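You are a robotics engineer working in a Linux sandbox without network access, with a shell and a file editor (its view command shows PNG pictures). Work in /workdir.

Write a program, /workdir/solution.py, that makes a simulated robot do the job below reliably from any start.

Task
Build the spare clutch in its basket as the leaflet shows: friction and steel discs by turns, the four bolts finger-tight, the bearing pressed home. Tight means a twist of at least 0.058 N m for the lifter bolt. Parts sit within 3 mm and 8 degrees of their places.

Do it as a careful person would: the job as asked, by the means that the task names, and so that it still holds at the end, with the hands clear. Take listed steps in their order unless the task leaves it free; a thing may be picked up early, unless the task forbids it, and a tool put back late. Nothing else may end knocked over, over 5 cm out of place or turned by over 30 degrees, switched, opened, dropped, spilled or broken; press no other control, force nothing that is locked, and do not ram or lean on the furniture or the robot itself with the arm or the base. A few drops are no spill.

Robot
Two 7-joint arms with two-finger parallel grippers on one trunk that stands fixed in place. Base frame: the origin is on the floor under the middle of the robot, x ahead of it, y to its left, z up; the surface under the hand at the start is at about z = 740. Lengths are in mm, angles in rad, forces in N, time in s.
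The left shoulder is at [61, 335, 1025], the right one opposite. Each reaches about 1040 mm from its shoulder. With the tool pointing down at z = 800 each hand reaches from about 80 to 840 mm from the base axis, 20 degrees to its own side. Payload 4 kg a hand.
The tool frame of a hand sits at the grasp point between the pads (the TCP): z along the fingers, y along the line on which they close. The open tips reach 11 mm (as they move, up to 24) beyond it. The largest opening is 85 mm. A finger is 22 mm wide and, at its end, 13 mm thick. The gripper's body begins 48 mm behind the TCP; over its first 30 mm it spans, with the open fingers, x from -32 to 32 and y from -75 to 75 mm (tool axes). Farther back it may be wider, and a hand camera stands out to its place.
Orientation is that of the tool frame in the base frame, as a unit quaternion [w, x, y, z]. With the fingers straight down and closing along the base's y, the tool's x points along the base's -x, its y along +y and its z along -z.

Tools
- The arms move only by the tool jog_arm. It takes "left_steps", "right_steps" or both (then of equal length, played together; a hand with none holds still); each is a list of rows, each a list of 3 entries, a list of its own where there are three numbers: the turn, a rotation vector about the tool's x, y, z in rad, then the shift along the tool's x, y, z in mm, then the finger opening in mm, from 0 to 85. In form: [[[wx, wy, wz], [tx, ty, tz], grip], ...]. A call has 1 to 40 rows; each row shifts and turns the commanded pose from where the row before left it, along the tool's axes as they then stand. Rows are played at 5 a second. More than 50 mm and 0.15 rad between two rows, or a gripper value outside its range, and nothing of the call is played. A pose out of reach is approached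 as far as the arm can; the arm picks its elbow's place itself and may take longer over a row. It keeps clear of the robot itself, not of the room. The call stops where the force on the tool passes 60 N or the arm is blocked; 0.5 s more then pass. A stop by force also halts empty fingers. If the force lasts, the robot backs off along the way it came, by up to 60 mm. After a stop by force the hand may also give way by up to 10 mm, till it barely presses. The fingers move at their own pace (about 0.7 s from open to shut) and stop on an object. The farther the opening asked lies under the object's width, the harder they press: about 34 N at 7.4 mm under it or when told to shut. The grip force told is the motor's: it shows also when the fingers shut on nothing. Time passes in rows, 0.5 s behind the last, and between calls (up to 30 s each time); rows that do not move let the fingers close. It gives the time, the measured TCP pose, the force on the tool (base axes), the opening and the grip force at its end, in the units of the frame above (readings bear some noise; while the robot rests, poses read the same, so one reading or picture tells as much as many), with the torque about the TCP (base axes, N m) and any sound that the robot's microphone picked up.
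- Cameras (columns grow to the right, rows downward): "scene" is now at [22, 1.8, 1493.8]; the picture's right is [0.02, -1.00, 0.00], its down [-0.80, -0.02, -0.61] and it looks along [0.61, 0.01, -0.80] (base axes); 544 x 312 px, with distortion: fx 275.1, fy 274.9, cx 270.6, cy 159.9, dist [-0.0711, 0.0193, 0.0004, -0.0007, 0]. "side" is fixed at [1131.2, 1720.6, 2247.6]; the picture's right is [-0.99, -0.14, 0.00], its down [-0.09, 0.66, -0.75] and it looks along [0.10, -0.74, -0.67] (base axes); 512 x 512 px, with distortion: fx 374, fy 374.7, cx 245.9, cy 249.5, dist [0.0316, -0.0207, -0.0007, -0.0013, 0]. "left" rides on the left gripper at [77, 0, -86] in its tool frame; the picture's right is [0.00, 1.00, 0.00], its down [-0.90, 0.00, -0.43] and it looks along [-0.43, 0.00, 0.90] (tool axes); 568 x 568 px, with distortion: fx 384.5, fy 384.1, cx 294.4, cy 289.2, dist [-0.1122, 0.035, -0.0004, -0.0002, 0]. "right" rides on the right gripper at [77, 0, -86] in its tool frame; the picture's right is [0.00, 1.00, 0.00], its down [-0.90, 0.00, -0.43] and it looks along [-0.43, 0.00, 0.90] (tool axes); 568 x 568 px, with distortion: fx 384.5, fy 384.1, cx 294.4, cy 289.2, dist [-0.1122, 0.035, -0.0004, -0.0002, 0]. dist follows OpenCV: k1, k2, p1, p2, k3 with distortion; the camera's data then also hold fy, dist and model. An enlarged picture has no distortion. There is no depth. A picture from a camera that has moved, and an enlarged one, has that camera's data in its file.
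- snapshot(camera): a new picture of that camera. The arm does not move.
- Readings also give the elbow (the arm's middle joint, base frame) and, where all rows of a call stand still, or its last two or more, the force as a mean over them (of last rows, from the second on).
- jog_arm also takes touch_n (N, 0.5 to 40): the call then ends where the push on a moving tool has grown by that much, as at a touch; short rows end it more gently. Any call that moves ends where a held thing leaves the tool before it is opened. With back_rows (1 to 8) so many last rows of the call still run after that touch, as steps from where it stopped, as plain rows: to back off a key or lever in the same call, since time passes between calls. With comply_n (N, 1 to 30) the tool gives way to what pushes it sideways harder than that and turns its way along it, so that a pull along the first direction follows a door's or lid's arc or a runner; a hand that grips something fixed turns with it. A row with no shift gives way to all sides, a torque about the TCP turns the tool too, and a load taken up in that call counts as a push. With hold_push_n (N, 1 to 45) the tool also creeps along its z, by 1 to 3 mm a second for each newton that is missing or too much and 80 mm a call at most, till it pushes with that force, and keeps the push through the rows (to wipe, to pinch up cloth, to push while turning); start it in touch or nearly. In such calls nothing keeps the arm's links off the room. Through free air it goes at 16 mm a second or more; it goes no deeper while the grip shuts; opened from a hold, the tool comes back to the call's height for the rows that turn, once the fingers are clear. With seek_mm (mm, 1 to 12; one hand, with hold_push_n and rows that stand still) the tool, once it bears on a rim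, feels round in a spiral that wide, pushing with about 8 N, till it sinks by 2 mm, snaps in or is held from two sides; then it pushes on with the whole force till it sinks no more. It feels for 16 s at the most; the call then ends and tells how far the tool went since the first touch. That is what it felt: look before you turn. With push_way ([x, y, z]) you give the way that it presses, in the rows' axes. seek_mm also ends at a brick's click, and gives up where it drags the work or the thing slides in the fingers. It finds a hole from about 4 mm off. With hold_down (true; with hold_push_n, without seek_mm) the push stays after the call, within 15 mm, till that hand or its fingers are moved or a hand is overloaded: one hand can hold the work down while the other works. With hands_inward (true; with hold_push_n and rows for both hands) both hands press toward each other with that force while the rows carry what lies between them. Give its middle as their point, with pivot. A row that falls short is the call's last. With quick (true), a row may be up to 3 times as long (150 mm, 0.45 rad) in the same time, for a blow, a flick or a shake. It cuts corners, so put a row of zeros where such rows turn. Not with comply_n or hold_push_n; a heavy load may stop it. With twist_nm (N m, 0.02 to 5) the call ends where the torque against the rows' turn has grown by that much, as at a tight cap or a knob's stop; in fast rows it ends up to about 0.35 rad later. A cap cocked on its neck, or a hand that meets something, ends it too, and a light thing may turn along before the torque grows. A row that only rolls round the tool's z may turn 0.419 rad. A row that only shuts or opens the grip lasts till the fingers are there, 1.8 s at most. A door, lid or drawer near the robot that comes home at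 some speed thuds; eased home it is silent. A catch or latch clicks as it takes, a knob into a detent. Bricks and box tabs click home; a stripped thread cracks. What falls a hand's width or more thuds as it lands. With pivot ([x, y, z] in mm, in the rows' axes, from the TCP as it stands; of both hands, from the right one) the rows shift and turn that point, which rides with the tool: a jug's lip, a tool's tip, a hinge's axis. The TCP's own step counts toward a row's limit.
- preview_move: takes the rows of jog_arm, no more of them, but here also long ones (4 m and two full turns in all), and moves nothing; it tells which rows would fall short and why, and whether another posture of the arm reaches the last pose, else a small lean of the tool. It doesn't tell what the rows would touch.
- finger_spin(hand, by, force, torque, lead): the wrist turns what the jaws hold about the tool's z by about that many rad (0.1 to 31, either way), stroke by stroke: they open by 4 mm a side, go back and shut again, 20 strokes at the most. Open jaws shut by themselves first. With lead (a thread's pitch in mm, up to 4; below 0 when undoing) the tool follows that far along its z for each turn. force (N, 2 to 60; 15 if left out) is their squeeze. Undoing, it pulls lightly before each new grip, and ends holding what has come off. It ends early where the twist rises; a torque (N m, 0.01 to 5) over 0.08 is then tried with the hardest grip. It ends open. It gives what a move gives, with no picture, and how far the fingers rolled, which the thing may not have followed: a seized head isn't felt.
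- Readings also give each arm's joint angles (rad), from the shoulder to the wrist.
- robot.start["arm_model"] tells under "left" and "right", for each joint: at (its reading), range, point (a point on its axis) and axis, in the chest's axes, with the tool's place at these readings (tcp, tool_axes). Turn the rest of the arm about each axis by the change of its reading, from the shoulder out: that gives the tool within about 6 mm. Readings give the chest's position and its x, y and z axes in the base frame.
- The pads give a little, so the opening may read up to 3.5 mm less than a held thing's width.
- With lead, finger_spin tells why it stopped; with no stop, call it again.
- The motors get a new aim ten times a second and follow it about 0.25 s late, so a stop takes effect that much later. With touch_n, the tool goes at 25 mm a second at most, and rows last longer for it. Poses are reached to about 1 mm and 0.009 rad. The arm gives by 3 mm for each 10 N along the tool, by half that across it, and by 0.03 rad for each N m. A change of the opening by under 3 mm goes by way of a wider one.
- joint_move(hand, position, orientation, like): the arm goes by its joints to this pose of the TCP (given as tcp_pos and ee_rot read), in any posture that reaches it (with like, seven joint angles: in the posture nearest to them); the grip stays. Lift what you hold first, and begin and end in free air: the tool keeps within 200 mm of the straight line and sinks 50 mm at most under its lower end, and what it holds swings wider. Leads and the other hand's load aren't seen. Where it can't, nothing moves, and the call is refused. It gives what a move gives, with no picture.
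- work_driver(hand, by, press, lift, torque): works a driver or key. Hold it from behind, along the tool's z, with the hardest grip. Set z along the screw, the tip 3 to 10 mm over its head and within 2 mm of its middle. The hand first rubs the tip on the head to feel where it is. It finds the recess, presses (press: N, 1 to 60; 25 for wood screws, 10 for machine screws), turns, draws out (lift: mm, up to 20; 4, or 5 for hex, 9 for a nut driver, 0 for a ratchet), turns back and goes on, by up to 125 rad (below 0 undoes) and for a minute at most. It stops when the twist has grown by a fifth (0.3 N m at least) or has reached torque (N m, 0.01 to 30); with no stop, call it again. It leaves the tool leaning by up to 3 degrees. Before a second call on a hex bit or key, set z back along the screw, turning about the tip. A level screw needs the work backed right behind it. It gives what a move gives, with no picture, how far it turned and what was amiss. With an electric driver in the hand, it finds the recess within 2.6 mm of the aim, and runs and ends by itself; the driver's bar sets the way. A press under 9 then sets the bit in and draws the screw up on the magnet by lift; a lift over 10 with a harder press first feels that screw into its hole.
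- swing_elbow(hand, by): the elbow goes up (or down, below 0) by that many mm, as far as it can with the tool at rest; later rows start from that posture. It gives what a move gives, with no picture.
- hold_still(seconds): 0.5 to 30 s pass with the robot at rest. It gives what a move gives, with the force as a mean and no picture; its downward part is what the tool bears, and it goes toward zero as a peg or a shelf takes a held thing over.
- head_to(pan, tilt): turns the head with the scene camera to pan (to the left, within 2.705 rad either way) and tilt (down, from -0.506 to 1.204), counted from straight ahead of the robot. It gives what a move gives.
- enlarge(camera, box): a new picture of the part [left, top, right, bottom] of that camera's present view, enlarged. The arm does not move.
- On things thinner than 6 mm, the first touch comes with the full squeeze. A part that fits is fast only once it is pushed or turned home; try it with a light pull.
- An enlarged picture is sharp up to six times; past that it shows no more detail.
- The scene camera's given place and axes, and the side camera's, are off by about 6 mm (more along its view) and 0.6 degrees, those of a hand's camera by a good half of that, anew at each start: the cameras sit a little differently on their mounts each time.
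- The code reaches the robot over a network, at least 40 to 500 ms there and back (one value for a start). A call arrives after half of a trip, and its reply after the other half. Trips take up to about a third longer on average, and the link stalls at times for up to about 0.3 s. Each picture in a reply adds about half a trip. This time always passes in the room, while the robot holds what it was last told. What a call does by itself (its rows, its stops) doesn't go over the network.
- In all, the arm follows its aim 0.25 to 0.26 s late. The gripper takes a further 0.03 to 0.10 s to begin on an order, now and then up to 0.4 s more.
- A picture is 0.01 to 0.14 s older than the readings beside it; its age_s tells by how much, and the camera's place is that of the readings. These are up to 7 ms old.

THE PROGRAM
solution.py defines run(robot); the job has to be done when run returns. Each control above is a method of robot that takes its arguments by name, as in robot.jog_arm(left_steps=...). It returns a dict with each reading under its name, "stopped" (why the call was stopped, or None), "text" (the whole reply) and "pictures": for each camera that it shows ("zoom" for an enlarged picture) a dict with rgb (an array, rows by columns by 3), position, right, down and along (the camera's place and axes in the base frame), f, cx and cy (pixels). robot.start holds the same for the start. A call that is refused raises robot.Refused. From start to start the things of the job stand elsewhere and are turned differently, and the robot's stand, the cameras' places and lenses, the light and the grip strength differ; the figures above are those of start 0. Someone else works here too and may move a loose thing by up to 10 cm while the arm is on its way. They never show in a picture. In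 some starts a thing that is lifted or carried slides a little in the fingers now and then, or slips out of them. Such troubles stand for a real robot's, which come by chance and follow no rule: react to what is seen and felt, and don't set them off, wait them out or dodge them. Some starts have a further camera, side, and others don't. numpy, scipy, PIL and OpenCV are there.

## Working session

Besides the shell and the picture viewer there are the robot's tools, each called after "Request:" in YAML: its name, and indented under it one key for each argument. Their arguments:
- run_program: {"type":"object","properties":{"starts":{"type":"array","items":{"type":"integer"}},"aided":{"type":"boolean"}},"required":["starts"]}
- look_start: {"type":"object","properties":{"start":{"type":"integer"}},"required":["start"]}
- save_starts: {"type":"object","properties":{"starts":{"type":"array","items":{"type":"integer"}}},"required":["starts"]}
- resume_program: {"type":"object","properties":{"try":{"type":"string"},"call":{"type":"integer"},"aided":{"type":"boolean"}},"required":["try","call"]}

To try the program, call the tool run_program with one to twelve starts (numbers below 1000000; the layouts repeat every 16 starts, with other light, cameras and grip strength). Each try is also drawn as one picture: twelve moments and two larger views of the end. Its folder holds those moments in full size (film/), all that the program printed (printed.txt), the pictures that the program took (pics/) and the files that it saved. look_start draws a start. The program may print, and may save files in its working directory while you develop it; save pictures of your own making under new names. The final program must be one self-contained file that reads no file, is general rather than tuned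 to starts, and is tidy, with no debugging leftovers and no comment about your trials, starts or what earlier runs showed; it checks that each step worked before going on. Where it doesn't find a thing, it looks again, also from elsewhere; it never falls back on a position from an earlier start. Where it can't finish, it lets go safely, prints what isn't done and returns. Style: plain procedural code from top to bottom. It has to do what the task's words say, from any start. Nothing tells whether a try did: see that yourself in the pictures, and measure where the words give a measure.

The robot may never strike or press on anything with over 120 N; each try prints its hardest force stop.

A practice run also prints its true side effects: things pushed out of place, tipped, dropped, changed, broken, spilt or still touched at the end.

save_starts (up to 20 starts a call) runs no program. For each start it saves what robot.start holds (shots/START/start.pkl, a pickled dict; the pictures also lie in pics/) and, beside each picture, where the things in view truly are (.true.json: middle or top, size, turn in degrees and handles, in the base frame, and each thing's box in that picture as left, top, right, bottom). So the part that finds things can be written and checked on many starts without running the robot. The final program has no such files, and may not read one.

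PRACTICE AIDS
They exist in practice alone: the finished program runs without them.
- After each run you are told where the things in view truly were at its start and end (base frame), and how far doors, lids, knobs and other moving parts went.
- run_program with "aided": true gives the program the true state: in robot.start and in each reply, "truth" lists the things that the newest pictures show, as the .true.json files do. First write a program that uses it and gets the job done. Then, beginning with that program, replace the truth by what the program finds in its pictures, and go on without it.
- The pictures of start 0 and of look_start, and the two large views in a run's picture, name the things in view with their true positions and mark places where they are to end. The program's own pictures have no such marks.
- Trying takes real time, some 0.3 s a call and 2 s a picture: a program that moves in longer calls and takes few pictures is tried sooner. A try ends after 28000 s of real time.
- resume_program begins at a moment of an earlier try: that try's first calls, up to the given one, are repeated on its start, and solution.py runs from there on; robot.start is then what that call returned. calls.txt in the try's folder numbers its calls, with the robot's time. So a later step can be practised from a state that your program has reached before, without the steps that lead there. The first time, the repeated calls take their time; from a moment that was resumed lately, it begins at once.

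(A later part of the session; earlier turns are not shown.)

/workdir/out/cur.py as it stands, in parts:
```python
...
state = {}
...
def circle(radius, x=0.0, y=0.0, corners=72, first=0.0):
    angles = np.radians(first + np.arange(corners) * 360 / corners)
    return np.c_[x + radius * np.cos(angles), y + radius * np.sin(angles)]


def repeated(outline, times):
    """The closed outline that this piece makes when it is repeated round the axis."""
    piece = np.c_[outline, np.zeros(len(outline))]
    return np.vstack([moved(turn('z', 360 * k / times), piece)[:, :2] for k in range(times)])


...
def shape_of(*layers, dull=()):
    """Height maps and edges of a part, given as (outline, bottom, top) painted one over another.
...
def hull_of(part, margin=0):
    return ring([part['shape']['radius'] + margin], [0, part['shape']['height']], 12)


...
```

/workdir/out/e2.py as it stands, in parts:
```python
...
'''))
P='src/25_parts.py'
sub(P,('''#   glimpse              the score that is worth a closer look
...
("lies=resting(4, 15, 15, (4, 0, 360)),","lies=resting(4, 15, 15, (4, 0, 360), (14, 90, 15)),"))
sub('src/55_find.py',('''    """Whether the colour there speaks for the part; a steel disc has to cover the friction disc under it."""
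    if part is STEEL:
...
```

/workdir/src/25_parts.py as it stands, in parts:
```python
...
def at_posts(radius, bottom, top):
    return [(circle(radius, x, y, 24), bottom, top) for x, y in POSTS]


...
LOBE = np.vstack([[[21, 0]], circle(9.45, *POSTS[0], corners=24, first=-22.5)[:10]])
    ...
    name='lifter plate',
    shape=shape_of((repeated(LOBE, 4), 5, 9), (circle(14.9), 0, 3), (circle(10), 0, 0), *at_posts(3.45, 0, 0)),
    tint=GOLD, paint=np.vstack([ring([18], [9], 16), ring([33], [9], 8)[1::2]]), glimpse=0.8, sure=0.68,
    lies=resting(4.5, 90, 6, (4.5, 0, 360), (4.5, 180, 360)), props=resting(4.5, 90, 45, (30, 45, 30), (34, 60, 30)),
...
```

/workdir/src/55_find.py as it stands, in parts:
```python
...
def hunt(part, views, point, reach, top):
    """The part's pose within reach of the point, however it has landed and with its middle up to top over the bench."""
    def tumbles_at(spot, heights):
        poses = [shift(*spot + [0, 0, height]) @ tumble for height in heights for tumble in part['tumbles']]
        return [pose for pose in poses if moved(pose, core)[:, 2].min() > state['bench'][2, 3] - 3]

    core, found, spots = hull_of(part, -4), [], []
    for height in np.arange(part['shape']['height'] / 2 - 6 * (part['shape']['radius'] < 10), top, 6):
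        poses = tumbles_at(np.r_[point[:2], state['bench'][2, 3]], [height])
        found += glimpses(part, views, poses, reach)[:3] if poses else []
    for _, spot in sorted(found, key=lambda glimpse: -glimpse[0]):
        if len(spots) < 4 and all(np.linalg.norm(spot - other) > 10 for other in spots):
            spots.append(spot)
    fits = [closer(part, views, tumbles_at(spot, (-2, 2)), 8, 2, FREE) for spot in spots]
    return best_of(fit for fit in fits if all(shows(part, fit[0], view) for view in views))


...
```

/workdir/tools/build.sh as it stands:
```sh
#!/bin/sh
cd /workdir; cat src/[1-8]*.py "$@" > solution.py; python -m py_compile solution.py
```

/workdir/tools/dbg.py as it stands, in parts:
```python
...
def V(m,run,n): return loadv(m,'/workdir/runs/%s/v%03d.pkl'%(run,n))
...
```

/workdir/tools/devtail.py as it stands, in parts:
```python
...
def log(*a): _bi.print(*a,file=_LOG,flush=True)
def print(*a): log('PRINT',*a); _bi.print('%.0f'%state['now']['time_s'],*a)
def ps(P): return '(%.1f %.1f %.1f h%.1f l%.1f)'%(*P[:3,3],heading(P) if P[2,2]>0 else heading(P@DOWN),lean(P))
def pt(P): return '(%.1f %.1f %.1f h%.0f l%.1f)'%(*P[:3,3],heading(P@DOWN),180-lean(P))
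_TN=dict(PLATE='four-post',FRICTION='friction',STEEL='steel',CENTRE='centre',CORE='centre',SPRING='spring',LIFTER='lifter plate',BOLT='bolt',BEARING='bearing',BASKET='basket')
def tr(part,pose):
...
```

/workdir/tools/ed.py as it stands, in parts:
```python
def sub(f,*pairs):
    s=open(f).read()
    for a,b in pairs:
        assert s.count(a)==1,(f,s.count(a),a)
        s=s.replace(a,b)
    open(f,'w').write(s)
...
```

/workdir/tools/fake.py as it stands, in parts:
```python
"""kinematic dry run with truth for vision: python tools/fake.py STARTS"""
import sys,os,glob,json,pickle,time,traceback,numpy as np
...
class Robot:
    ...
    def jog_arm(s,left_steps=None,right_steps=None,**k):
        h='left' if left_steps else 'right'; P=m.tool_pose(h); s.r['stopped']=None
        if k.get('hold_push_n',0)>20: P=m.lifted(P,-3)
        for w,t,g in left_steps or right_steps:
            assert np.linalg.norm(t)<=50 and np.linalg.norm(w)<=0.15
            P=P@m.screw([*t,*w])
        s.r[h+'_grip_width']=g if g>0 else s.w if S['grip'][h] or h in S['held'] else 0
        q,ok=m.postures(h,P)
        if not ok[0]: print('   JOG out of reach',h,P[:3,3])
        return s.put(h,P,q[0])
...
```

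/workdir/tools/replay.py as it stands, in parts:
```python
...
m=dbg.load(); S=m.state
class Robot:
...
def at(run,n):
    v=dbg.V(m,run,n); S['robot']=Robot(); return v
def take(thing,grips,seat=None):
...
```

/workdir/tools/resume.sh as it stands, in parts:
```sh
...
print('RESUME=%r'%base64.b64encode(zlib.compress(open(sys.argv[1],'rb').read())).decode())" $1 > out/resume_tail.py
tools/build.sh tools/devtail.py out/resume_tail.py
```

```bash
cd /workdir && cat > out/e1.py <<'EOF'
import sys; sys.path.insert(0,'tools')
from ed import *
sub('src/25_parts.py',("""    shape=shape_of((repeated(LOBE, 4), 5, 9), (circle(14.9), 0, 3), (circle(10), 0, 0), *at_posts(3.45, 0, 0)),
""","""    shape=shape_of((repeated(LOBE, 4), 5, 9), (circle(17), 0, 9), (circle(14.9), 0, 3), (circle(10), 0, 0),
                   *at_posts(3.45, 0, 0)),
"""))
sub('src/55_find.py',("np.linalg.norm(spot - other) > 10 for other in spots","np.linalg.norm(spot - other) > max(10, 0.4 * radius) for other in spots"),
 ("""    core, found, spots = hull_of(part, -4), [], []
    for height in np.arange(part['shape']['height'] / 2 - 6 * (part['shape']['radius'] < 10), top, 6):
""","""    core, radius, found, spots = hull_of(part, -4), part['shape']['radius'], [], []
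    for height in np.arange(part['shape']['height'] / 2 - 6 * (radius < 10), top, 6):
"""))
sub('tools/fake.py',("if not ok[0]: print","if ok[0]<0: print"))
sub('tools/replay.py',("v=dbg.V(m,run,n); S['robot']=Robot(); return v","v=dbg.V(m,run,n); S['robot']=Robot(); S.setdefault('barred',{h:[] for h in m.HANDS}); return v"))
sub('tools/devtail.py',("def print(*a): log('PRINT',*a); _bi.print('%.0f'%state['now']['time_s'],*a)",
"""_PN=[0]
def print(*a):
    log('PRINT',*a); _PN[0]+=1
    if _PN[0]<6 or str(a[0]).startswith(('Stopped','The clutch','The hand')): _bi.print('%.0f'%state['now']['time_s'],*a)"""))
EOF
python out/e1.py && tools/build.sh && cat tools/dbg.py && cat out/seat.py && (export OMP_NUM_THREADS=1; (python -u tools/fake.py 13 8 > out/f1.txt 2>&1 &  python -u tools/fake.py 10 5 > out/f2.txt 2>&1; wait); cat out/f1.txt out/f2.txt)
```

```text
import sys, glob, pickle, numpy as np, cv2, types
def load(extra=''):
    src=''.join(open(f).read() for f in sorted(glob.glob('/workdir/src/[1-8]*.py')))
    open('/workdir/out/cur.py','w').write(src+extra)
    sys.path.insert(0,'/workdir/out')
    import cur; cur.state.setdefault('mount',{}); return cur
def L(f): return pickle.load(open(f,'rb'))
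def draw(m,view,items,zoom=1.0,text='',crop=None):
    im=np.clip(view['image']-25,0,255).astype(np.uint8)[:,:,::-1]
    im=(im*(0.6+0.4*view['clear'][...,None])).astype(np.uint8)
    im=np.ascontiguousarray(cv2.resize(im,None,fx=zoom,fy=zoom,interpolation=cv2.INTER_CUBIC))
    allp=[]
    for shape,pose in items:
        P,uv,n,sc=m.outline_in(view,shape,m.inverse(m.camera_of(view))@pose)
        allp.append(uv)
        for u in (uv+0.5)*zoom-0.5: cv2.circle(im,(int(u[0]*16),int(u[1]*16)),int(16*0.8),(0,255,0),-1,cv2.LINE_AA,4)
    if crop and allp and len(np.vstack(allp)):
        u=np.vstack(allp)*zoom; c=(u.min(0)+u.max(0))/2; r=(u.max(0)-u.min(0)).max()*0.62
        M=np.array([[crop/2/r,0,crop/2-c[0]*crop/2/r],[0,crop/2/r,crop/2-c[1]*crop/2/r]])
        im=cv2.warpAffine(im,M,(crop,crop),flags=cv2.INTER_AREA)
    cv2.putText(im,text,(3,14),0,0.45,(0,255,255),1)
    return im
def sheet(ims,name,cols=3,size=None):
    if size: ims=[cv2.resize(i,(size,size),interpolation=cv2.INTER_AREA) for i in ims]
    ims=list(ims)
    while len(ims)%cols: ims.append(np.zeros_like(ims[0]))
    cv2.imwrite('/workdir/out/'+name+'.png',np.vstack([np.hstack(ims[i:i+cols]) for i in range(0,len(ims),cols)]))
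np.set_printoptions(precision=2,suppress=True,linewidth=170)

def fit_dims(m,builder,dims,free,groups,reaches,shared=(),verbose=True):
    """groups: list of dict(views, place(x,view,shared)->in_camera, spread). dims dict; free names."""
    from scipy.spatial import cKDTree
    dims=dict(dims); X=[np.zeros(len(g['spread'])) for g in groups]; ns=len(shared); xs=np.zeros(ns); nd=len(free)
    N=nd+ns+sum(len(x) for x in X); d0=np.array([dims[k] for k in free])
    for reach in reaches:
        sh=builder(**dims); alt=[builder(**{**dims,k:dims[k]+0.25}) for k in free]
        rows=[];off=nd+ns; sup=[]
        for g,x in zip(groups,X):
            for v in g['views']:
                T=g['place'](x,v,xs); P,uv,n,sc=m.outline_in(v,sh,T)
                if len(P)<12: continue
                miss,w=m.nearest_edges(v,uv,n,max(reach*sc,2.0)); J=np.zeros((len(P),N))
                for k,a in enumerate(alt):
                    P2,uv2,n2,_=m.outline_in(v,a,T); d,i=cKDTree(np.c_[P2,n2**2,n2[:,0]*n2[:,1]]).query(np.c_[P,n**2,n[:,0]*n[:,1]])
                    J[:,k]=np.where(d<1.6,((uv2[i]-uv)*n).sum(1)/0.25,0); J[np.abs(J[:,k])<0.15*sc,k]=0
                for k in range(ns):
                    e=np.eye(ns)[k]*shared[k]*1e-3; J[:,nd+k]=((m.pixels(v,m.moved(g['place'](x,v,xs+e),P))-uv)*n).sum(1)/e[k]
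                for k in range(len(x)):
                    e=np.eye(len(x))[k]*g['spread'][k]*1e-3; J[:,off+k]=((m.pixels(v,m.moved(g['place'](x+e,v,xs),P))-uv)*n).sum(1)/e[k]
                tol=max(reach/2.5,0.8/sc)
                rows.append(np.c_[J/sc,miss/sc,w,np.full(len(w),tol)]); sup.append(np.mean(w*np.exp(-.25*(miss/sc/tol)**2)))
            off+=len(x)
        A=np.vstack(rows); J=A[:,:N]; miss,w,tol=A[:,N:].T
        sp=np.r_[np.full(nd,2.),shared,np.concatenate([g['spread'] for g in groups])]
        cur=np.r_[np.array([dims[k] for k in free])-d0,xs,np.concatenate(X)]
        step=np.zeros(N)
        for wd in (2,1,1,1):
            t=w/(1+((miss-J@step)/(wd*tol))**2)**2/(8*tol**2)
            H=J.T*t@J+np.diag(1/sp**2); step=np.linalg.solve(H,J.T*t@miss-cur/sp**2)
        for k,name in enumerate(free): dims[name]+=step[k]
        xs=xs+step[nd:nd+ns]; off=nd+ns
        for i,x in enumerate(X): X[i]=x+step[off:off+len(x)]; off+=len(x)
    sd=np.sqrt(np.diag(np.linalg.inv(H)))
    if verbose: print(' '.join('%s=%.2f(%.2f)'%(k,dims[k],s) for k,s in zip(free,sd)),'support',np.round(np.percentile(sup,[0,50,100]),2))
    return dims,X,xs,sd

def loads(m,f):
    K={k:getattr(m,k) for k in 'BASKET PLATE FRICTION STEEL CENTRE CORE SPRING LIFTER BOLT BEARING'.split()}
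    class U(pickle.Unpickler):
        def persistent_load(s,k): return K.get(k)
    return U(open(f,'rb')).load()
def loadv(m,f):
    """view from a dev pkl (+png); sets the state as it then was"""
    d=loads(m,f); p=dict(d['pic']); p['rgb']=cv2.imread(f[:-4]+'.png')[:,:,::-1]
    if 'state' in d: m.state.update(d['state'])
    else: m.state['mount']=dict(d['mount']); m.state['bench']=d['bench']; m.state['bias']={h:np.zeros(3) for h in m.HANDS}
    v=m.view_of(p,d['hand']); v['tool'],v['opening']=d['tool'],d['opening']; v['told']=m.shift(*m.state['bias'][d['hand']])@v['told']; m.mask_fingers(v)
    v['d']=d; v['f']=f
    return v
def V(m,run,n): return loadv(m,'/workdir/runs/%s/v%03d.pkl'%(run,n))
def baked(m,f):
    """view with the mount baked into told"""
    v=loadv(m,f); v['told']=m.camera_of(v); v['hand']=None; return v
def ps(m,P): return '(%.1f %.1f %.1f h%.1f l%.1f)'%(*P[:3,3],m.heading(P) if P[2,2]>0 else m.heading(P@m.DOWN),min(m.lean(P),180-m.lean(P)))
import sys,re,glob,collections,numpy as np
res=collections.defaultdict(lambda:([],[]))
for f in sorted(glob.glob('runs/%s_*/log.txt'%sys.argv[1])):
    L=open(f).read().split('\n')
    for i,l in enumerate(L):
        if l.startswith('  seated ->'):
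            j=i-1; got=[]
            while j>0 and len(got)<2 and not re.search('jog|seated',L[j]):
                m=re.search(r'best_turn -> (\w+) \((\S+) (\S+) (\S+) h(\S+) l(\S+)\) (\S+) (T\[\[(.*?)\] z\[(\S+), (\S+)\] y(\S+) t(\S+)\])?',L[j])
                if m: got.append(m)
                j-=1
            ok='None' not in l
            for k,m in enumerate(got):
                if m[9]:
                    d=np.hypot(*map(float,m[9].split())); true=d<4 and float(m[13])<12 and abs(float(m[10])-float(m[4]))<4
                else: true=None
                res[m[1]][0 if (true or true is None and ok) else 1].append((float(m[7]),f[9:16],ok and k==0))
for k,(a,b) in res.items():
    print(k,'true',len(a),[(s,r[-2:]) + (('rej',) if not o else ()) for s,r,o in sorted(a)[:6]],'median',np.median([x[0] for x in a]))
    print('    absent',len(b),[(s,r[-2:]) + (('ACC',) if o else ()) for s,r,o in sorted(b)[::-1][:6]])
===== 13 17 things
   friction disc [685. 100.] right w15 cost 7.2 part lean 0 tilt 24 tau 24
   bearing [ 865. -260.] right w27 cost 14.6 part lean 0 tilt 36 tau 36
      set with (526.8 70.0 848.8 h0.0 l36.0) z [ 0.6  0.  -0.8] q [0.9 0.7 0.  1.7 1.  0.6 1.3] cpu 46
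The clutch is built.
calls 428 cpu 46
===== 8 17 things
   clutch centre [720. -85.] right w26 cost 5.8 part lean 0 tilt 12 tau 12
   lifter plate [ 922. -230.] right w60 cost 11.8 part lean 0 tilt 36 tau 36
   put aside lifter plate [ 715. -140.] lean 0
   bearing [ 767. -265.] right w27 cost 14.6 part lean 0 tilt 36 tau 36
      set with (626.8 70.0 848.8 h0.0 l36.0) z [ 0.6  0.  -0.8] q [0.8 0.8 0.  1.4 0.9 0.6 1.7] cpu 70
The clutch is built.
calls 441 cpu 70
===== 10 17 things
   spring [ 250. -227.] right w18 cost 6.0 part lean 0 tilt 24 tau 24
   spring [ 287. -370.] right w18 cost 6.0 part lean 0 tilt 24 tau 24
   bolt [ 351. -292.] right w10 cost 13.5 part lean 0 tilt 36 tau 36
      set with (344.1 60.9 849.7 h-45.0 l36.0) z [ 0.4 -0.4 -0.8] q [1.3 0.8 0.  1.5 0.6 1.2 0.8] cpu 51
The clutch is built.
calls 429 cpu 58
===== 5 17 things
   friction disc [685. 100.] right w15 cost 7.2 part lean 0 tilt 24 tau 24
   lifter plate [ 854. -238.] right w72 cost 14.8 part lean 0 tilt 24 tau 24
The clutch is built.
calls 429 cpu 48
```

```bash
cd /workdir && rm -rf out/src_022 && cp -r src out/src_022 && tools/build.sh tools/devtail.py && df -h /workdir | tail -1 && du -sh runs
```

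```text
/dev/vda        252G  5.1G   77G   7% /
3.6G	runs
```

Request:
run_program:
  starts: [52,53,54,55,56,57,58,59,60,61,62,63]
  aided: true

```text
start 52: the program ran to its end; ended at 1922 s after 575 calls; force stops 0; side effects: none; picture: runs/022_start52/film.png
truly, at the start (base frame, mm): four-post plate middle [493.0, -112.0, 760.0], turned 176.0 degrees; friction disc middle [685.0, 340.0, 753.0], turned -68.0 degrees; plain steel disc middle [488.0, 337.0, 753.0], turned -93.0 degrees; friction disc middle [685.0, 195.0, 753.0], turned -62.0 degrees; plain steel disc middle [510.0, 178.0, 753.0], turned -95.0 degrees; friction disc middle [685.0, 50.0, 753.0], turned -56.0 degrees; clutch centre middle [641.0, -120.0, 752.0], turned -86.0 degrees; lifter plate middle [782.0, -290.0, 744.0], turned -76.0 degrees; clutch spring middle [560.0, -266.0, 756.0], turned -162.0 degrees; clutch spring middle [457.0, -416.0, 756.0], turned 165.0 degrees; clutch spring middle [722.0, -121.0, 756.0], turned 6.0 degrees; clutch spring middle [598.0, -227.0, 756.0], turned -171.0 degrees; lifter bolt middle [436.0, -219.0, 751.0], turned -113.0 degrees; lifter bolt middle [509.0, -469.0, 751.0], turned 98.0 degrees; lifter bolt middle [507.0, -317.0, 751.0], turned -46.0 degrees; lifter bolt middle [526.0, -217.0, 751.0], turned 157.0 degrees
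truly, at the end (base frame, mm): four-post plate middle [535.0, 20.0, 798.0], turned -180.0 degrees; friction disc middle [535.0, 20.0, 793.0], turned -90.0 degrees; plain steel disc middle [534.0, 21.0, 787.0], turned -153.0 degrees; friction disc middle [535.0, 20.0, 789.0], turned -45.0 degrees; plain steel disc middle [534.0, 20.0, 791.0], turned -79.0 degrees; friction disc middle [535.0, 20.0, 784.0], turned -45.0 degrees; clutch centre middle [535.0, 20.0, 796.0], turned -89.0 degrees; lifter plate middle [535.0, 20.0, 820.0], turned -90.0 degrees; clutch spring middle [515.0, 0.0, 804.0], turned -157.0 degrees; clutch spring middle [553.0, 39.0, 804.0], turned 38.0 degrees; clutch spring middle [515.0, 39.0, 804.0], turned 170.0 degrees; lifter bolt middle [516.0, 39.0, 822.0], turned 33.0 degrees; lifter bolt middle [554.0, 1.0, 822.0], turned -147.0 degrees; lifter bolt middle [516.0, 1.0, 822.0], turned 167.0 degrees; lifter bolt middle [554.0, 39.0, 822.0], turned -112.0 degrees; orange ball bearing middle [535.0, 20.0, 822.0], turned 78.0 degrees
267 Trying again: the left hand was stopped as it rose (stopped in row 5 (left hand): the held thing left the tool; the commanded pose is now the measured one).
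641 Trying again: the spring is not where it was.
910 Trying again: the bolt has slipped.
1918 The clutch is built.

start 53: the program ran to its end; ended at 1738 s after 553 calls; force stops 0; side effects: none; picture: runs/022_start53/film.png
truly, at the start (base frame, mm): four-post plate middle [498.0, -115.0, 760.0], turned 37.0 degrees; friction disc middle [703.0, 402.0, 753.0], turned -73.0 degrees; plain steel disc middle [523.0, 413.0, 753.0], turned -95.0 degrees; friction disc middle [685.0, 245.0, 753.0], turned -62.0 degrees; plain steel disc middle [511.0, 232.0, 753.0], turned -97.0 degrees; friction disc middle [685.0, 100.0, 753.0], turned -56.0 degrees; clutch centre middle [675.0, -65.0, 752.0], turned -105.0 degrees; lifter plate middle [854.0, -238.0, 744.0], turned 71.0 degrees; clutch spring middle [443.0, -12.0, 756.0], turned -64.0 degrees; clutch spring middle [644.0, -277.0, 756.0], turned 172.0 degrees; clutch spring middle [574.0, -247.0, 756.0], turned 126.0 degrees; clutch spring middle [674.0, -183.0, 756.0], turned -163.0 degrees; lifter bolt middle [662.0, -333.0, 751.0], turned -98.0 degrees; lifter bolt middle [478.0, -362.0, 751.0], turned 169.0 degrees; lifter bolt middle [537.0, -234.0, 751.0], turned -65.0 degrees; lifter bolt middle [689.0, -386.0, 751.0], turned -59.0 degrees
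truly, at the end (base frame, mm): four-post plate middle [535.0, 70.0, 798.0], turned -1.0 degrees; friction disc middle [535.0, 70.0, 793.0], turned -91.0 degrees; plain steel disc middle [536.0, 71.0, 791.0], turned -170.0 degrees; friction disc middle [535.0, 70.0, 789.0], turned -46.0 degrees; plain steel disc middle [536.0, 70.0, 786.0], turned -98.0 degrees; friction disc middle [535.0, 70.0, 784.0], turned -46.0 degrees; clutch centre middle [535.0, 70.0, 796.0], turned -91.0 degrees; lifter plate middle [535.0, 71.0, 819.0], turned 179.0 degrees; clutch spring middle [555.0, 90.0, 804.0], turned -21.0 degrees; clutch spring middle [516.0, 52.0, 804.0], turned 147.0 degrees; clutch spring middle [554.0, 51.0, 804.0], turned -158.0 degrees; clutch spring middle [517.0, 90.0, 804.0], turned -95.0 degrees; lifter bolt middle [517.0, 90.0, 822.0], turned -78.0 degrees; lifter bolt middle [516.0, 52.0, 822.0], turned -117.0 degrees; lifter bolt middle [555.0, 89.0, 822.0], turned 66.0 degrees; lifter bolt middle [554.0, 51.0, 822.0], turned -79.0 degrees
1734 The clutch is built.

start 54: the program ran to its end; ended at 1386 s after 639 calls; force stops 0; side effects: none; picture: runs/022_start54/film.png
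truly, at the start (base frame, mm): four-post plate middle [572.0, -211.0, 760.0], turned 72.0 degrees; friction disc middle [735.0, 290.0, 753.0], turned -68.0 degrees; plain steel disc middle [564.0, 301.0, 753.0], turned -88.0 degrees; friction disc middle [735.0, 145.0, 753.0], turned -62.0 degrees; plain steel disc middle [536.0, 119.0, 748.0], turned -90.0 degrees; friction disc middle [735.0, 0.0, 753.0], turned -56.0 degrees; clutch centre middle [739.0, -179.0, 752.0], turned -111.0 degrees; lifter plate middle [695.0, -301.0, 744.0], turned -146.0 degrees; clutch spring middle [556.0, -518.0, 756.0], turned -115.0 degrees; clutch spring middle [476.0, -109.0, 756.0], turned 9.0 degrees; clutch spring middle [684.0, -462.0, 756.0], turned -70.0 degrees; clutch spring middle [567.0, -334.0, 756.0], turned -152.0 degrees; lifter bolt middle [510.0, -369.0, 751.0], turned -64.0 degrees; lifter bolt middle [618.0, -316.0, 751.0], turned 7.0 degrees; lifter bolt middle [684.0, -366.0, 751.0], turned 22.0 degrees; lifter bolt middle [705.0, -326.0, 750.0], turned -77.0 degrees
truly, at the end (base frame, mm): four-post plate middle [585.0, -30.0, 798.0], turned 90.0 degrees; friction disc middle [585.0, -30.0, 793.0], turned 0.0 degrees; plain steel disc middle [584.0, -30.0, 791.0], turned -85.0 degrees; friction disc middle [585.0, -30.0, 789.0], turned -90.0 degrees; plain steel disc middle [585.0, -31.0, 787.0], turned -57.0 degrees; friction disc middle [585.0, -30.0, 784.0], turned -46.0 degrees; clutch centre middle [585.0, -30.0, 796.0], turned -90.0 degrees; lifter plate middle [585.0, -30.0, 820.0], turned -91.0 degrees; clutch spring middle [605.0, -49.0, 804.0], turned -81.0 degrees; clutch spring middle [605.0, -10.0, 804.0], turned 25.0 degrees; clutch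 spring middle [567.0, -49.0, 804.0], turned -58.0 degrees; clutch spring middle [566.0, -11.0, 804.0], turned -134.0 degrees; lifter bolt middle [566.0, -11.0, 827.0], turned -61.0 degrees; lifter bolt middle [575.0, -179.0, 747.0], turned 76.0 degrees; lifter bolt middle [604.0, -11.0, 828.0], turned 58.0 degrees; lifter bolt middle [612.0, -31.0, 795.0], turned -92.0 degrees
290 Trying again: the left arm was stopped on its way (stopped (left hand): the held thing left the tool; the commanded pose is now the measured one).
608 Trying again: the right arm was stopped on its way (stopped (right hand): the held thing left the tool; the commanded pose is now the measured one).
1372 Stopped: no bolt is to be seen. Not done: bolts set, bolts tight, bearing pressed home.

start 55: the program ran to its end; ended at 1777 s after 526 calls; force stops 0; side effects: none; picture: runs/022_start55/film.png
truly, at the start (base frame, mm): four-post plate middle [509.0, -163.0, 760.0], turned -174.0 degrees; friction disc middle [685.0, 340.0, 753.0], turned -68.0 degrees; plain steel disc middle [511.0, 368.0, 753.0], turned -85.0 degrees; friction disc middle [685.0, 195.0, 753.0], turned -62.0 degrees; plain steel disc middle [523.0, 179.0, 753.0], turned -87.0 degrees; friction disc middle [685.0, 50.0, 753.0], turned -56.0 degrees; clutch centre middle [662.0, -141.0, 752.0], turned -119.0 degrees; lifter plate middle [642.0, -284.0, 744.0], turned -44.0 degrees; clutch spring middle [748.0, -284.0, 756.0], turned -129.0 degrees; clutch spring middle [471.0, -477.0, 756.0], turned 78.0 degrees; clutch spring middle [813.0, -258.0, 756.0], turned 94.0 degrees; clutch spring middle [708.0, -374.0, 756.0], turned -145.0 degrees; lifter bolt middle [579.0, -286.0, 751.0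], turned 69.0 degrees; lifter bolt middle [506.0, -254.0, 751.0], turned 68.0 degrees; lifter bolt middle [467.0, -247.0, 751.0], turned 0.0 degrees; lifter bolt middle [466.0, -323.0, 751.0], turned -44.0 degrees
truly, at the end (base frame, mm): four-post plate middle [535.0, 20.0, 798.0], turned 179.0 degrees; friction disc middle [535.0, 20.0, 793.0], turned -90.0 degrees; plain steel disc middle [536.0, 21.0, 791.0], turned -100.0 degrees; friction disc middle [535.0, 20.0, 789.0], turned -44.0 degrees; plain steel disc middle [535.0, 21.0, 786.0], turned -104.0 degrees; friction disc middle [535.0, 20.0, 784.0], turned -44.0 degrees; clutch centre middle [535.0, 20.0, 796.0], turned -90.0 degrees; lifter plate middle [535.0, 20.0, 819.0], turned 0.0 degrees; clutch spring middle [517.0, 40.0, 804.0], turned -54.0 degrees; clutch spring middle [554.0, 39.0, 804.0], turned 124.0 degrees; clutch spring middle [516.0, 1.0, 804.0], turned -146.0 degrees; lifter bolt middle [516.0, 1.0, 822.0], turned 123.0 degrees; lifter bolt middle [554.0, 39.0, 822.0], turned -141.0 degrees; lifter bolt middle [516.0, 39.0, 822.0], turned 55.0 degrees; lifter bolt middle [554.0, 1.0, 822.0], turned 36.0 degrees; orange ball bearing middle [535.0, 20.0, 822.0], turned 33.0 degrees
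436 Trying again: the fingers hold 0 mm instead of 26 mm.
1773 The clutch is built.

start 56: the program ran to its end; ended at 2058 s after 627 calls; force stops 0; side effects: none; picture: runs/022_start56/film.png
truly, at the start (base frame, mm): four-post plate middle [586.0, -110.0, 760.0], turned -101.0 degrees; friction disc middle [772.0, 393.0, 753.0], turned -68.0 degrees; plain steel disc middle [619.0, 436.0, 749.0], turned -91.0 degrees; friction disc middle [785.0, 245.0, 753.0], turned -62.0 degrees; plain steel disc middle [617.0, 253.0, 753.0], turned -92.0 degrees; friction disc middle [785.0, 100.0, 753.0], turned -56.0 degrees; clutch centre middle [720.0, -85.0, 752.0], turned -85.0 degrees; lifter plate middle [922.0, -230.0, 744.0], turned -77.0 degrees; clutch spring middle [748.0, -346.0, 756.0], turned -151.0 degrees; clutch spring middle [644.0, -420.0, 756.0], turned -59.0 degrees; clutch spring middle [531.0, 49.0, 756.0], turned 141.0 degrees; clutch spring middle [697.0, -222.0, 756.0], turned -148.0 degrees; lifter bolt middle [607.0, -225.0, 751.0], turned 0.0 degrees; lifter bolt middle [751.0, -216.0, 751.0], turned 155.0 degrees; lifter bolt middle [539.0, -275.0, 751.0], turned 17.0 degrees; lifter bolt middle [627.0, -376.0, 751.0], turned 67.0 degrees
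truly, at the end (base frame, mm): four-post plate middle [635.0, 70.0, 798.0], turned -91.0 degrees; friction disc middle [635.0, 70.0, 793.0], turned -89.0 degrees; plain steel disc middle [636.0, 69.0, 791.0], turned -92.0 degrees; friction disc middle [635.0, 70.0, 789.0], turned -134.0 degrees; plain steel disc middle [635.0, 69.0, 786.0], turned -92.0 degrees; friction disc middle [635.0, 70.0, 784.0], turned -44.0 degrees; clutch centre middle [635.0, 70.0, 796.0], turned -92.0 degrees; lifter plate middle [634.0, 70.0, 819.0], turned -92.0 degrees; clutch spring middle [616.0, 51.0, 804.0], turned -149.0 degrees; clutch spring middle [653.0, 50.0, 804.0], turned -32.0 degrees; clutch spring middle [654.0, 88.0, 804.0], turned 134.0 degrees; clutch spring middle [616.0, 89.0, 804.0], turned -78.0 degrees; lifter bolt middle [654.0, 89.0, 822.0], turned 82.0 degrees; lifter bolt middle [616.0, 90.0, 822.0], turned -128.0 degrees; lifter bolt middle [615.0, 52.0, 822.0], turned 39.0 degrees; lifter bolt middle [653.0, 51.0, 822.0], turned 81.0 degrees
700 Trying again: the fingers hold 0 mm instead of 60 mm.
742 Trying again: the fingers hold 0 mm instead of 60 mm.
783 Trying again: the fingers hold 0 mm instead of 60 mm.
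2054 The clutch is built.

start 57: the program ran to its end; ended at 1813 s after 581 calls; force stops 0; side effects: none; picture: runs/022_start57/film.png
truly, at the start (base frame, mm): four-post plate middle [414.0, -99.0, 760.0], turned 180.0 degrees; friction disc middle [608.0, 404.0, 753.0], turned -69.0 degrees; plain steel disc middle [415.0, 390.0, 753.0], turned -90.0 degrees; friction disc middle [585.0, 245.0, 753.0], turned -62.0 degrees; plain steel disc middle [423.0, 237.0, 753.0], turned -85.0 degrees; friction disc middle [585.0, 100.0, 753.0], turned -56.0 degrees; clutch centre middle [585.0, -106.0, 752.0], turned 75.0 degrees; lifter plate middle [578.0, -425.0, 744.0], turned -136.0 degrees; clutch spring middle [468.0, -210.0, 756.0], turned -163.0 degrees; clutch spring middle [411.0, -274.0, 756.0], turned 12.0 degrees; clutch spring middle [378.0, -403.0, 756.0], turned -75.0 degrees; clutch spring middle [693.0, -266.0, 756.0], turned -116.0 degrees; lifter bolt middle [354.0, -227.0, 751.0], turned -50.0 degrees; lifter bolt middle [535.0, -331.0, 751.0], turned -26.0 degrees; lifter bolt middle [427.0, -240.0, 751.0], turned -20.0 degrees; orange ball bearing middle [624.0, -249.0, 744.0], turned -66.0 degrees
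truly, at the end (base frame, mm): four-post plate middle [435.0, 70.0, 798.0], turned 179.0 degrees; friction disc middle [435.0, 70.0, 793.0], turned -134.0 degrees; plain steel disc middle [435.0, 69.0, 791.0], turned -90.0 degrees; friction disc middle [435.0, 70.0, 789.0], turned -45.0 degrees; plain steel disc middle [435.0, 70.0, 786.0], turned -85.0 degrees; friction disc middle [435.0, 70.0, 784.0], turned -45.0 degrees; clutch centre middle [435.0, 70.0, 796.0], turned 89.0 degrees; lifter plate middle [434.0, 70.0, 819.0], turned -91.0 degrees; clutch spring middle [454.0, 88.0, 804.0], turned 170.0 degrees; clutch spring middle [415.0, 51.0, 804.0], turned -30.0 degrees; clutch spring middle [453.0, 50.0, 804.0], turned -76.0 degrees; lifter bolt middle [454.0, 89.0, 822.0], turned 59.0 degrees; lifter bolt middle [415.0, 51.0, 822.0], turned -2.0 degrees; lifter bolt middle [454.0, 51.0, 822.0], turned -99.0 degrees; lifter bolt middle [416.0, 90.0, 822.0], turned 70.0 degrees; orange ball bearing middle [434.0, 70.0, 822.0], turned -64.0 degrees
760 Trying again: the right arm was stopped on its way (stopped (right hand): the held thing left the tool; the commanded pose is now the measured one).
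1810 The clutch is built.

start 58: the program ran to its end; ended at 1866 s after 569 calls; force stops 0; side effects: none; picture: runs/022_start58/film.png
truly, at the start (base frame, mm): four-post plate middle [353.0, -110.0, 760.0], turned -87.0 degrees; friction disc middle [497.0, 422.0, 751.0], turned -63.0 degrees; plain steel disc middle [285.0, 403.0, 753.0], turned -86.0 degrees; friction disc middle [485.0, 245.0, 753.0], turned -62.0 degrees; plain steel disc middle [313.0, 219.0, 753.0], turned -89.0 degrees; friction disc middle [485.0, 100.0, 753.0], turned -56.0 degrees; clutch centre middle [488.0, -103.0, 752.0], turned -1.0 degrees; lifter plate middle [636.0, -212.0, 744.0], turned 146.0 degrees; clutch spring middle [250.0, -227.0, 756.0], turned -98.0 degrees; clutch spring middle [570.0, -251.0, 756.0], turned 9.0 degrees; clutch spring middle [287.0, -370.0, 756.0], turned 127.0 degrees; clutch spring middle [235.0, 94.0, 756.0], turned 152.0 degrees; lifter bolt middle [351.0, -292.0, 751.0], turned 124.0 degrees; lifter bolt middle [359.0, -241.0, 751.0], turned -139.0 degrees; orange ball bearing middle [418.0, -238.0, 744.0], turned -67.0 degrees; clutch leaflet middle [674.0, 70.0, 873.0], turned -90.0 degrees
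truly, at the end (base frame, mm): four-post plate middle [335.0, 70.0, 798.0], turned -91.0 degrees; friction disc middle [335.0, 70.0, 793.0], turned -135.0 degrees; plain steel disc middle [336.0, 70.0, 791.0], turned -130.0 degrees; friction disc middle [335.0, 70.0, 789.0], turned -135.0 degrees; plain steel disc middle [336.0, 70.0, 786.0], turned -88.0 degrees; friction disc middle [335.0, 70.0, 784.0], turned -45.0 degrees; clutch centre middle [335.0, 70.0, 796.0], turned -1.0 degrees; lifter plate middle [335.0, 70.0, 819.0], turned 179.0 degrees; clutch spring middle [316.0, 51.0, 804.0], turned -84.0 degrees; clutch spring middle [316.0, 90.0, 804.0], turned 127.0 degrees; clutch spring middle [354.0, 89.0, 804.0], turned 140.0 degrees; lifter bolt middle [354.0, 51.0, 822.0], turned -150.0 degrees; lifter bolt middle [355.0, 89.0, 822.0], turned 42.0 degrees; lifter bolt middle [316.0, 52.0, 822.0], turned -148.0 degrees; lifter bolt middle [317.0, 90.0, 822.0], turned 39.0 degrees; orange ball bearing middle [335.0, 70.0, 822.0], turned -54.0 degrees
389 Trying again: the left hand was stopped as it rose (stopped in row 6 (left hand): the held thing left the tool; the commanded pose is now the measured one).
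1862 The clutch is built.

start 59: the program ran to its end; ended at 1940 s after 568 calls; force stops 0; side effects: none; picture: runs/022_start59/film.png
truly, at the start (base frame, mm): four-post plate middle [477.0, -106.0, 760.0], turned -77.0 degrees; friction disc middle [661.0, 388.0, 753.0], turned -69.0 degrees; plain steel disc middle [459.0, 388.0, 753.0], turned -86.0 degrees; friction disc middle [635.0, 245.0, 753.0], turned -62.0 degrees; plain steel disc middle [471.0, 234.0, 753.0], turned -88.0 degrees; friction disc middle [635.0, 100.0, 753.0], turned -56.0 degrees; clutch centre middle [625.0, -83.0, 752.0], turned -102.0 degrees; lifter plate middle [633.0, -216.0, 744.0], turned -85.0 degrees; clutch spring middle [573.0, -189.0, 756.0], turned -40.0 degrees; clutch spring middle [570.0, -425.0, 756.0], turned -27.0 degrees; clutch spring middle [552.0, -269.0, 756.0], turned 79.0 degrees; clutch spring middle [633.0, -300.0, 756.0], turned 132.0 degrees; lifter bolt middle [507.0, -201.0, 751.0], turned -72.0 degrees; lifter bolt middle [415.0, -400.0, 751.0], turned -42.0 degrees; lifter bolt middle [617.0, -430.0, 751.0], turned -49.0 degrees; lifter bolt middle [427.0, -202.0, 751.0], turned 142.0 degrees
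truly, at the end (base frame, mm): four-post plate middle [485.0, 70.0, 798.0], turned -91.0 degrees; friction disc middle [485.0, 70.0, 793.0], turned -135.0 degrees; plain steel disc middle [485.0, 69.0, 791.0], turned -100.0 degrees; friction disc middle [485.0, 70.0, 789.0], turned -45.0 degrees; plain steel disc middle [485.0, 70.0, 786.0], turned -87.0 degrees; friction disc middle [485.0, 70.0, 784.0], turned -45.0 degrees; clutch centre middle [485.0, 70.0, 796.0], turned -90.0 degrees; lifter plate middle [485.0, 70.0, 819.0], turned -90.0 degrees; clutch spring middle [504.0, 89.0, 804.0], turned -33.0 degrees; clutch spring middle [466.0, 51.0, 804.0], turned 110.0 degrees; clutch spring middle [466.0, 89.0, 804.0], turned -150.0 degrees; lifter bolt middle [504.0, 89.0, 822.0], turned 88.0 degrees; lifter bolt middle [465.0, 51.0, 822.0], turned -47.0 degrees; lifter bolt middle [504.0, 51.0, 822.0], turned -34.0 degrees; lifter bolt middle [466.0, 89.0, 822.0], turned 116.0 degrees; orange ball bearing middle [485.0, 70.0, 822.0], turned 81.0 degrees
548 Trying again: the spring is not where it was.
1935 The clutch is built.

start 60: the program ran to its end; ended at 2178 s after 697 calls; force stops 0; side effects: none; picture: runs/022_start60/film.png
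truly, at the start (base frame, mm): four-post plate middle [496.0, -165.0, 760.0], turned -99.0 degrees; friction disc middle [673.0, 335.0, 751.0], turned -68.0 degrees; plain steel disc middle [524.0, 273.0, 753.0], turned -89.0 degrees; friction disc middle [685.0, 145.0, 753.0], turned -62.0 degrees; plain steel disc middle [516.0, 136.0, 753.0], turned -90.0 degrees; friction disc middle [685.0, 0.0, 753.0], turned -56.0 degrees; clutch centre middle [662.0, -193.0, 752.0], turned -89.0 degrees; lifter plate middle [709.0, -436.0, 744.0], turned -144.0 degrees; clutch spring middle [520.0, -305.0, 756.0], turned 18.0 degrees; clutch spring middle [488.0, -459.0, 756.0], turned -171.0 degrees; clutch spring middle [758.0, -270.0, 756.0], turned -109.0 degrees; clutch spring middle [614.0, -502.0, 756.0], turned -149.0 degrees; lifter bolt middle [579.0, -243.0, 751.0], turned 174.0 degrees; lifter bolt middle [470.0, -272.0, 751.0], turned -164.0 degrees; lifter bolt middle [599.0, -366.0, 751.0], turned -171.0 degrees; lifter bolt middle [595.0, -415.0, 757.0], turned -90.0 degrees
truly, at the end (base frame, mm): four-post plate middle [535.0, -30.0, 798.0], turned -88.0 degrees; friction disc middle [535.0, -30.0, 793.0], turned -90.0 degrees; plain steel disc middle [534.0, -31.0, 791.0], turned -74.0 degrees; friction disc middle [535.0, -30.0, 789.0], turned -45.0 degrees; plain steel disc middle [534.0, -30.0, 786.0], turned -89.0 degrees; friction disc middle [535.0, -30.0, 784.0], turned -45.0 degrees; clutch centre middle [535.0, -30.0, 796.0], turned -87.0 degrees; lifter plate middle [534.0, -30.0, 819.0], turned -89.0 degrees; clutch spring middle [553.0, -10.0, 804.0], turned -4.0 degrees; clutch spring middle [517.0, -49.0, 804.0], turned -170.0 degrees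; clutch spring middle [515.0, -11.0, 804.0], turned -95.0 degrees; lifter bolt middle [515.0, -11.0, 822.0], turned -172.0 degrees; lifter bolt middle [553.0, -10.0, 822.0], turned -55.0 degrees; lifter bolt middle [516.0, -50.0, 822.0], turned 91.0 degrees; lifter bolt middle [554.0, -48.0, 822.0], turned 17.0 degrees; orange ball bearing middle [534.0, -30.0, 822.0], turned -106.0 degrees
780 Trying again: the right arm was stopped on its way (stopped (right hand): the held thing left the tool; the commanded pose is now the measured one).
859 Trying again: the fingers hold 0 mm instead of 10 mm.
957 Trying again: there is no clear way for the right arm.
1100 Trying again: the right arm was stopped on its way (stopped (right hand): the held thing left the tool; the commanded pose is now the measured one).
2174 The clutch is built.

start 61: the program ran to its end; ended at 1732 s after 551 calls; force stops 0; side effects: none; picture: runs/022_start61/film.png
truly, at the start (base frame, mm): four-post plate middle [473.0, -112.0, 760.0], turned 15.0 degrees; friction disc middle [700.0, 395.0, 753.0], turned -68.0 degrees; plain steel disc middle [514.0, 388.0, 753.0], turned -82.0 degrees; friction disc middle [685.0, 245.0, 753.0], turned -62.0 degrees; plain steel disc middle [522.0, 249.0, 753.0], turned -87.0 degrees; friction disc middle [685.0, 100.0, 753.0], turned -56.0 degrees; clutch centre middle [691.0, -73.0, 752.0], turned -103.0 degrees; lifter plate middle [687.0, -261.0, 744.0], turned 20.0 degrees; clutch spring middle [481.0, -254.0, 756.0], turned 151.0 degrees; clutch spring middle [575.0, -209.0, 756.0], turned 165.0 degrees; clutch spring middle [501.0, -213.0, 756.0], turned -66.0 degrees; clutch spring middle [582.0, -440.0, 756.0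], turned 30.0 degrees; lifter bolt middle [519.0, -410.0, 751.0], turned -53.0 degrees; lifter bolt middle [457.0, -360.0, 751.0], turned 177.0 degrees; lifter bolt middle [616.0, -287.0, 751.0], turned 115.0 degrees; lifter bolt middle [685.0, -182.0, 751.0], turned 36.0 degrees
truly, at the end (base frame, mm): four-post plate middle [535.0, 70.0, 798.0], turned 0.0 degrees; friction disc middle [535.0, 70.0, 793.0], turned -135.0 degrees; plain steel disc middle [535.0, 69.0, 791.0], turned -82.0 degrees; friction disc middle [536.0, 70.0, 789.0], turned -45.0 degrees; plain steel disc middle [535.0, 69.0, 786.0], turned -86.0 degrees; friction disc middle [535.0, 70.0, 784.0], turned -45.0 degrees; clutch centre middle [535.0, 70.0, 796.0], turned -90.0 degrees; lifter plate middle [535.0, 70.0, 819.0], turned 89.0 degrees; clutch spring middle [516.0, 51.0, 804.0], turned 147.0 degrees; clutch spring middle [555.0, 89.0, 804.0], turned -132.0 degrees; clutch spring middle [517.0, 89.0, 804.0], turned -34.0 degrees; lifter bolt middle [516.0, 51.0, 822.0], turned -38.0 degrees; lifter bolt middle [554.0, 51.0, 822.0], turned -98.0 degrees; lifter bolt middle [516.0, 90.0, 822.0], turned -175.0 degrees; lifter bolt middle [555.0, 89.0, 822.0], turned -154.0 degrees; orange ball bearing middle [535.0, 70.0, 822.0], turned -140.0 degrees
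1728 The clutch is built.

start 62: the program ran to its end; ended at 920 s after 412 calls; force stops 0; side effects: none; picture: runs/022_start62/film.png
truly, at the start (base frame, mm): four-post plate middle [524.0, -152.0, 760.0], turned -72.0 degrees; friction disc middle [685.0, 340.0, 753.0], turned -68.0 degrees; plain steel disc middle [523.0, 375.0, 752.0], turned -90.0 degrees; friction disc middle [685.0, 195.0, 753.0], turned -62.0 degrees; plain steel disc middle [517.0, 245.0, 753.0], turned -84.0 degrees; friction disc middle [685.0, 50.0, 753.0], turned -56.0 degrees; clutch centre middle [683.0, -117.0, 752.0], turned -100.0 degrees; lifter plate middle [725.0, -254.0, 744.0], turned 78.0 degrees; clutch spring middle [616.0, -253.0, 756.0], turned 40.0 degrees; clutch spring middle [594.0, -472.0, 756.0], turned 109.0 degrees; clutch spring middle [818.0, -360.0, 756.0], turned 144.0 degrees; clutch spring middle [531.0, -411.0, 756.0], turned 73.0 degrees; lifter bolt middle [505.0, -337.0, 751.0], turned -126.0 degrees; lifter bolt middle [537.0, -304.0, 751.0], turned -160.0 degrees; lifter bolt middle [555.0, -365.0, 757.0], turned -90.0 degrees; lifter bolt middle [741.0, -393.0, 751.0], turned 65.0 degrees
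truly, at the end (base frame, mm): four-post plate middle [535.0, 19.0, 798.0], turned -90.0 degrees; friction disc middle [535.0, 20.0, 793.0], turned -90.0 degrees; plain steel disc middle [535.0, 20.0, 791.0], turned -121.0 degrees; friction disc middle [535.0, 19.0, 789.0], turned -45.0 degrees; plain steel disc middle [535.0, 20.0, 787.0], turned -86.0 degrees; friction disc middle [535.0, 20.0, 784.0], turned -46.0 degrees; clutch centre middle [535.0, 20.0, 796.0], turned -90.0 degrees; lifter plate middle [725.0, -254.0, 744.0], turned 78.0 degrees; clutch spring middle [554.0, 38.0, 804.0], turned 24.0 degrees; clutch spring middle [554.0, 0.0, 804.0], turned 93.0 degrees; clutch spring middle [515.0, 0.0, 804.0], turned -165.0 degrees; clutch spring middle [515.0, 39.0, 804.0], turned 167.0 degrees; lifter bolt middle [505.0, -337.0, 751.0], turned -126.0 degrees; lifter bolt middle [537.0, -304.0, 751.0], turned -160.0 degrees; lifter bolt middle [555.0, -365.0, 757.0], turned -90.0 degrees; lifter bolt middle [741.0, -393.0, 751.0], turned 65.0 degrees
899 Stopped: no lifter plate is to be seen. Not done: lifter plate set, bolts set, bolts tight, bearing pressed home.

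start 63: the program ran to its end; ended at 1911 s after 631 calls; force stops 0; side effects: none; picture: runs/022_start63/film.png
truly, at the start (base frame, mm): four-post plate middle [455.0, -130.0, 760.0], turned -104.0 degrees; friction disc middle [659.0, 417.0, 750.0], turned -75.0 degrees; plain steel disc middle [467.0, 436.0, 749.0], turned -96.0 degrees; friction disc middle [618.0, 245.0, 753.0], turned -61.0 degrees; plain steel disc middle [457.0, 235.0, 753.0], turned -92.0 degrees; friction disc middle [635.0, 100.0, 753.0], turned -56.0 degrees; clutch centre middle [643.0, -68.0, 752.0], turned -75.0 degrees; lifter plate middle [663.0, -309.0, 744.0], turned 101.0 degrees; clutch spring middle [448.0, -42.0, 756.0], turned 176.0 degrees; clutch spring middle [661.0, -382.0, 756.0], turned -150.0 degrees; clutch spring middle [697.0, -169.0, 756.0], turned -130.0 degrees; clutch spring middle [765.0, -206.0, 756.0], turned 119.0 degrees; lifter bolt middle [473.0, -223.0, 751.0], turned -43.0 degrees; lifter bolt middle [438.0, -392.0, 751.0], turned 79.0 degrees; lifter bolt middle [603.0, -233.0, 751.0], turned 48.0 degrees; lifter bolt middle [550.0, -334.0, 756.0], turned -162.0 degrees
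truly, at the end (base frame, mm): four-post plate middle [485.0, 70.0, 798.0], turned -90.0 degrees; friction disc middle [485.0, 70.0, 793.0], turned -135.0 degrees; plain steel disc middle [484.0, 70.0, 791.0], turned 174.0 degrees; friction disc middle [485.0, 70.0, 789.0], turned -45.0 degrees; plain steel disc middle [484.0, 71.0, 786.0], turned -78.0 degrees; friction disc middle [485.0, 70.0, 784.0], turned -45.0 degrees; clutch centre middle [485.0, 70.0, 796.0], turned -90.0 degrees; lifter plate middle [484.0, 71.0, 819.0], turned 180.0 degrees; clutch spring middle [504.0, 90.0, 804.0], turned 150.0 degrees; clutch spring middle [466.0, 89.0, 804.0], turned -146.0 degrees; clutch spring middle [466.0, 51.0, 804.0], turned 150.0 degrees; lifter bolt middle [504.0, 90.0, 822.0], turned -46.0 degrees; lifter bolt middle [466.0, 51.0, 822.0], turned -163.0 degrees; lifter bolt middle [466.0, 89.0, 822.0], turned 72.0 degrees; lifter bolt middle [504.0, 51.0, 822.0], turned -54.0 degrees; orange ball bearing middle [484.0, 71.0, 822.0], turned 75.0 degrees
732 Trying again: the right arm was stopped on its way (stopped (right hand): the held thing left the tool; the commanded pose is now the measured one).
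1907 The clutch is built.
```

```bash
cd /workdir && grep -n "^== call\|PRINT\|TROUBLE" runs/022_start62/log.txt | tail -8; grep -n "LIF" runs/022_start62/log.txt | cut -c1-260 | head -40
```

```text
279:== call 172 t384 cpu75 install CENTRE
316:== call 193 t422 cpu81 install SPRING
353:== call 213 t460 cpu85 install SPRING
390:== call 233 t502 cpu89 install SPRING
427:== call 253 t541 cpu93 install SPRING
466:== call 274 t584 cpu96 install LIFTER
672:  TROUBLE in find no lifter plate is to be seen
673:PRINT Stopped: no lifter plate is to be seen. Not done: lifter plate set, bolts set, bolts tight, bearing pressed home.
57:  notice -> CEN(683.8 -119.1 738.9 h80.0 l0.0)1.12 LIF(726.7 -255.4 738.9 h78.5 l0.0)1.11 BEA(793.7 -283.5 739.0 h-0.4 l0.0)1.15 | 17 hints BOL(717 -13)0.51 BOL(749 -237)0.53 BOL(713 -230)0.51
282:  notice -> CEN(683.4 -118.4 738.8 h80.1 l0.0)1.13 LIF(726.3 -254.6 738.9 h78.5 l0.0)1.12 SPR(617.0 -253.9 739.0 h-1.3 l0.0)0.93 | 11 hints BOL(707 -269)0.51 BOL(710 -230)0.57
319:  notice -> LIF(726.3 -254.2 738.9 h78.6 l0.0)0.97 SPR(617.4 -253.3 738.9 h0.7 l0.1)0.96 BOL(538.8 -305.1 739.0 h18.6 l0.0)1.01 | 10 hints 
466:== call 274 t584 cpu96 install LIFTER
469:  notice -> LIF(726.3 -255.4 738.9 h78.6 l0.0)1.21 BEA(793.2 -283.6 739.0 h-0.1 l0.0)1.12 BOL(742.7 -394.0 739.0 h9.1 l0.0)0.99 | 6 hints BOL(710 -233)0.52
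472:  closer -> LIFTER (726.0 -255.5 738.7 h78.6 l0.0) 0.83 T[[ 1.  -1.5] z[740.0, 749.0] y78.0 t0]
473:  likeness -> LIFTER 0.00
479:  notice -> LIF(726.6 -255.5 738.9 h78.5 l0.0)1.08 BEA(793.5 -283.8 739.0 h-0.4 l0.0)1.14 | 6 hints BOL(749 -237)0.54 BOL(713 -230)0.51
482:  notice -> LIF(726.1 -255.0 738.9 h78.6 l0.0)1.20 BEA(793.1 -283.1 739.0 h-0.1 l0.0)1.11 | 6 hints 
485:  closer -> LIFTER (725.9 -255.3 738.3 h78.6 l0.0) 0.84 T[[ 0.9 -1.3] z[740.0, 749.0] y78.0 t0]
486:  likeness -> LIFTER 0.07
567:  notice -> LIF(726.1 -255.2 738.7 h78.6 l0.0)1.10 BEA(793.0 -283.1 738.9 h0.3 l0.0)1.07 | 7 hints 
570:  notice -> LIF(726.3 -254.9 738.9 h78.6 l0.0)1.19 BEA(793.2 -283.1 739.0 h0.1 l0.0)1.12 | 7 hints 
573:  closer -> LIFTER (725.4 -255.5 737.6 h78.6 l0.1) 0.83 T[[ 0.4 -1.5] z[740.0, 749.0] y78.0 t0]
574:  likeness -> LIFTER 0.15
586:  notice -> LIF(725.2 -256.0 738.9 h78.7 l0.0)1.02 BOL(556.0 -366.6 745.0 h30.6 l0.0)1.01 BOL(538.0 -305.9 739.0 h18.8 l0.0)0.95 | 7 hints 
589:  notice -> LIF(726.2 -254.9 738.9 h78.6 l0.0)1.21 BEA(793.2 -283.1 739.0 h0.0 l0.0)1.13 BOL(742.7 -393.7 739.0 h10.7 l0.0)0.96 | 7 hints BOL(710 -232)0.52
592:  closer -> LIFTER (725.7 -255.3 738.3 h78.6 l0.0) 0.84 T[[ 0.7 -1.3] z[740.0, 749.0] y78.0 t0]
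593:  likeness -> LIFTER 0.01
```

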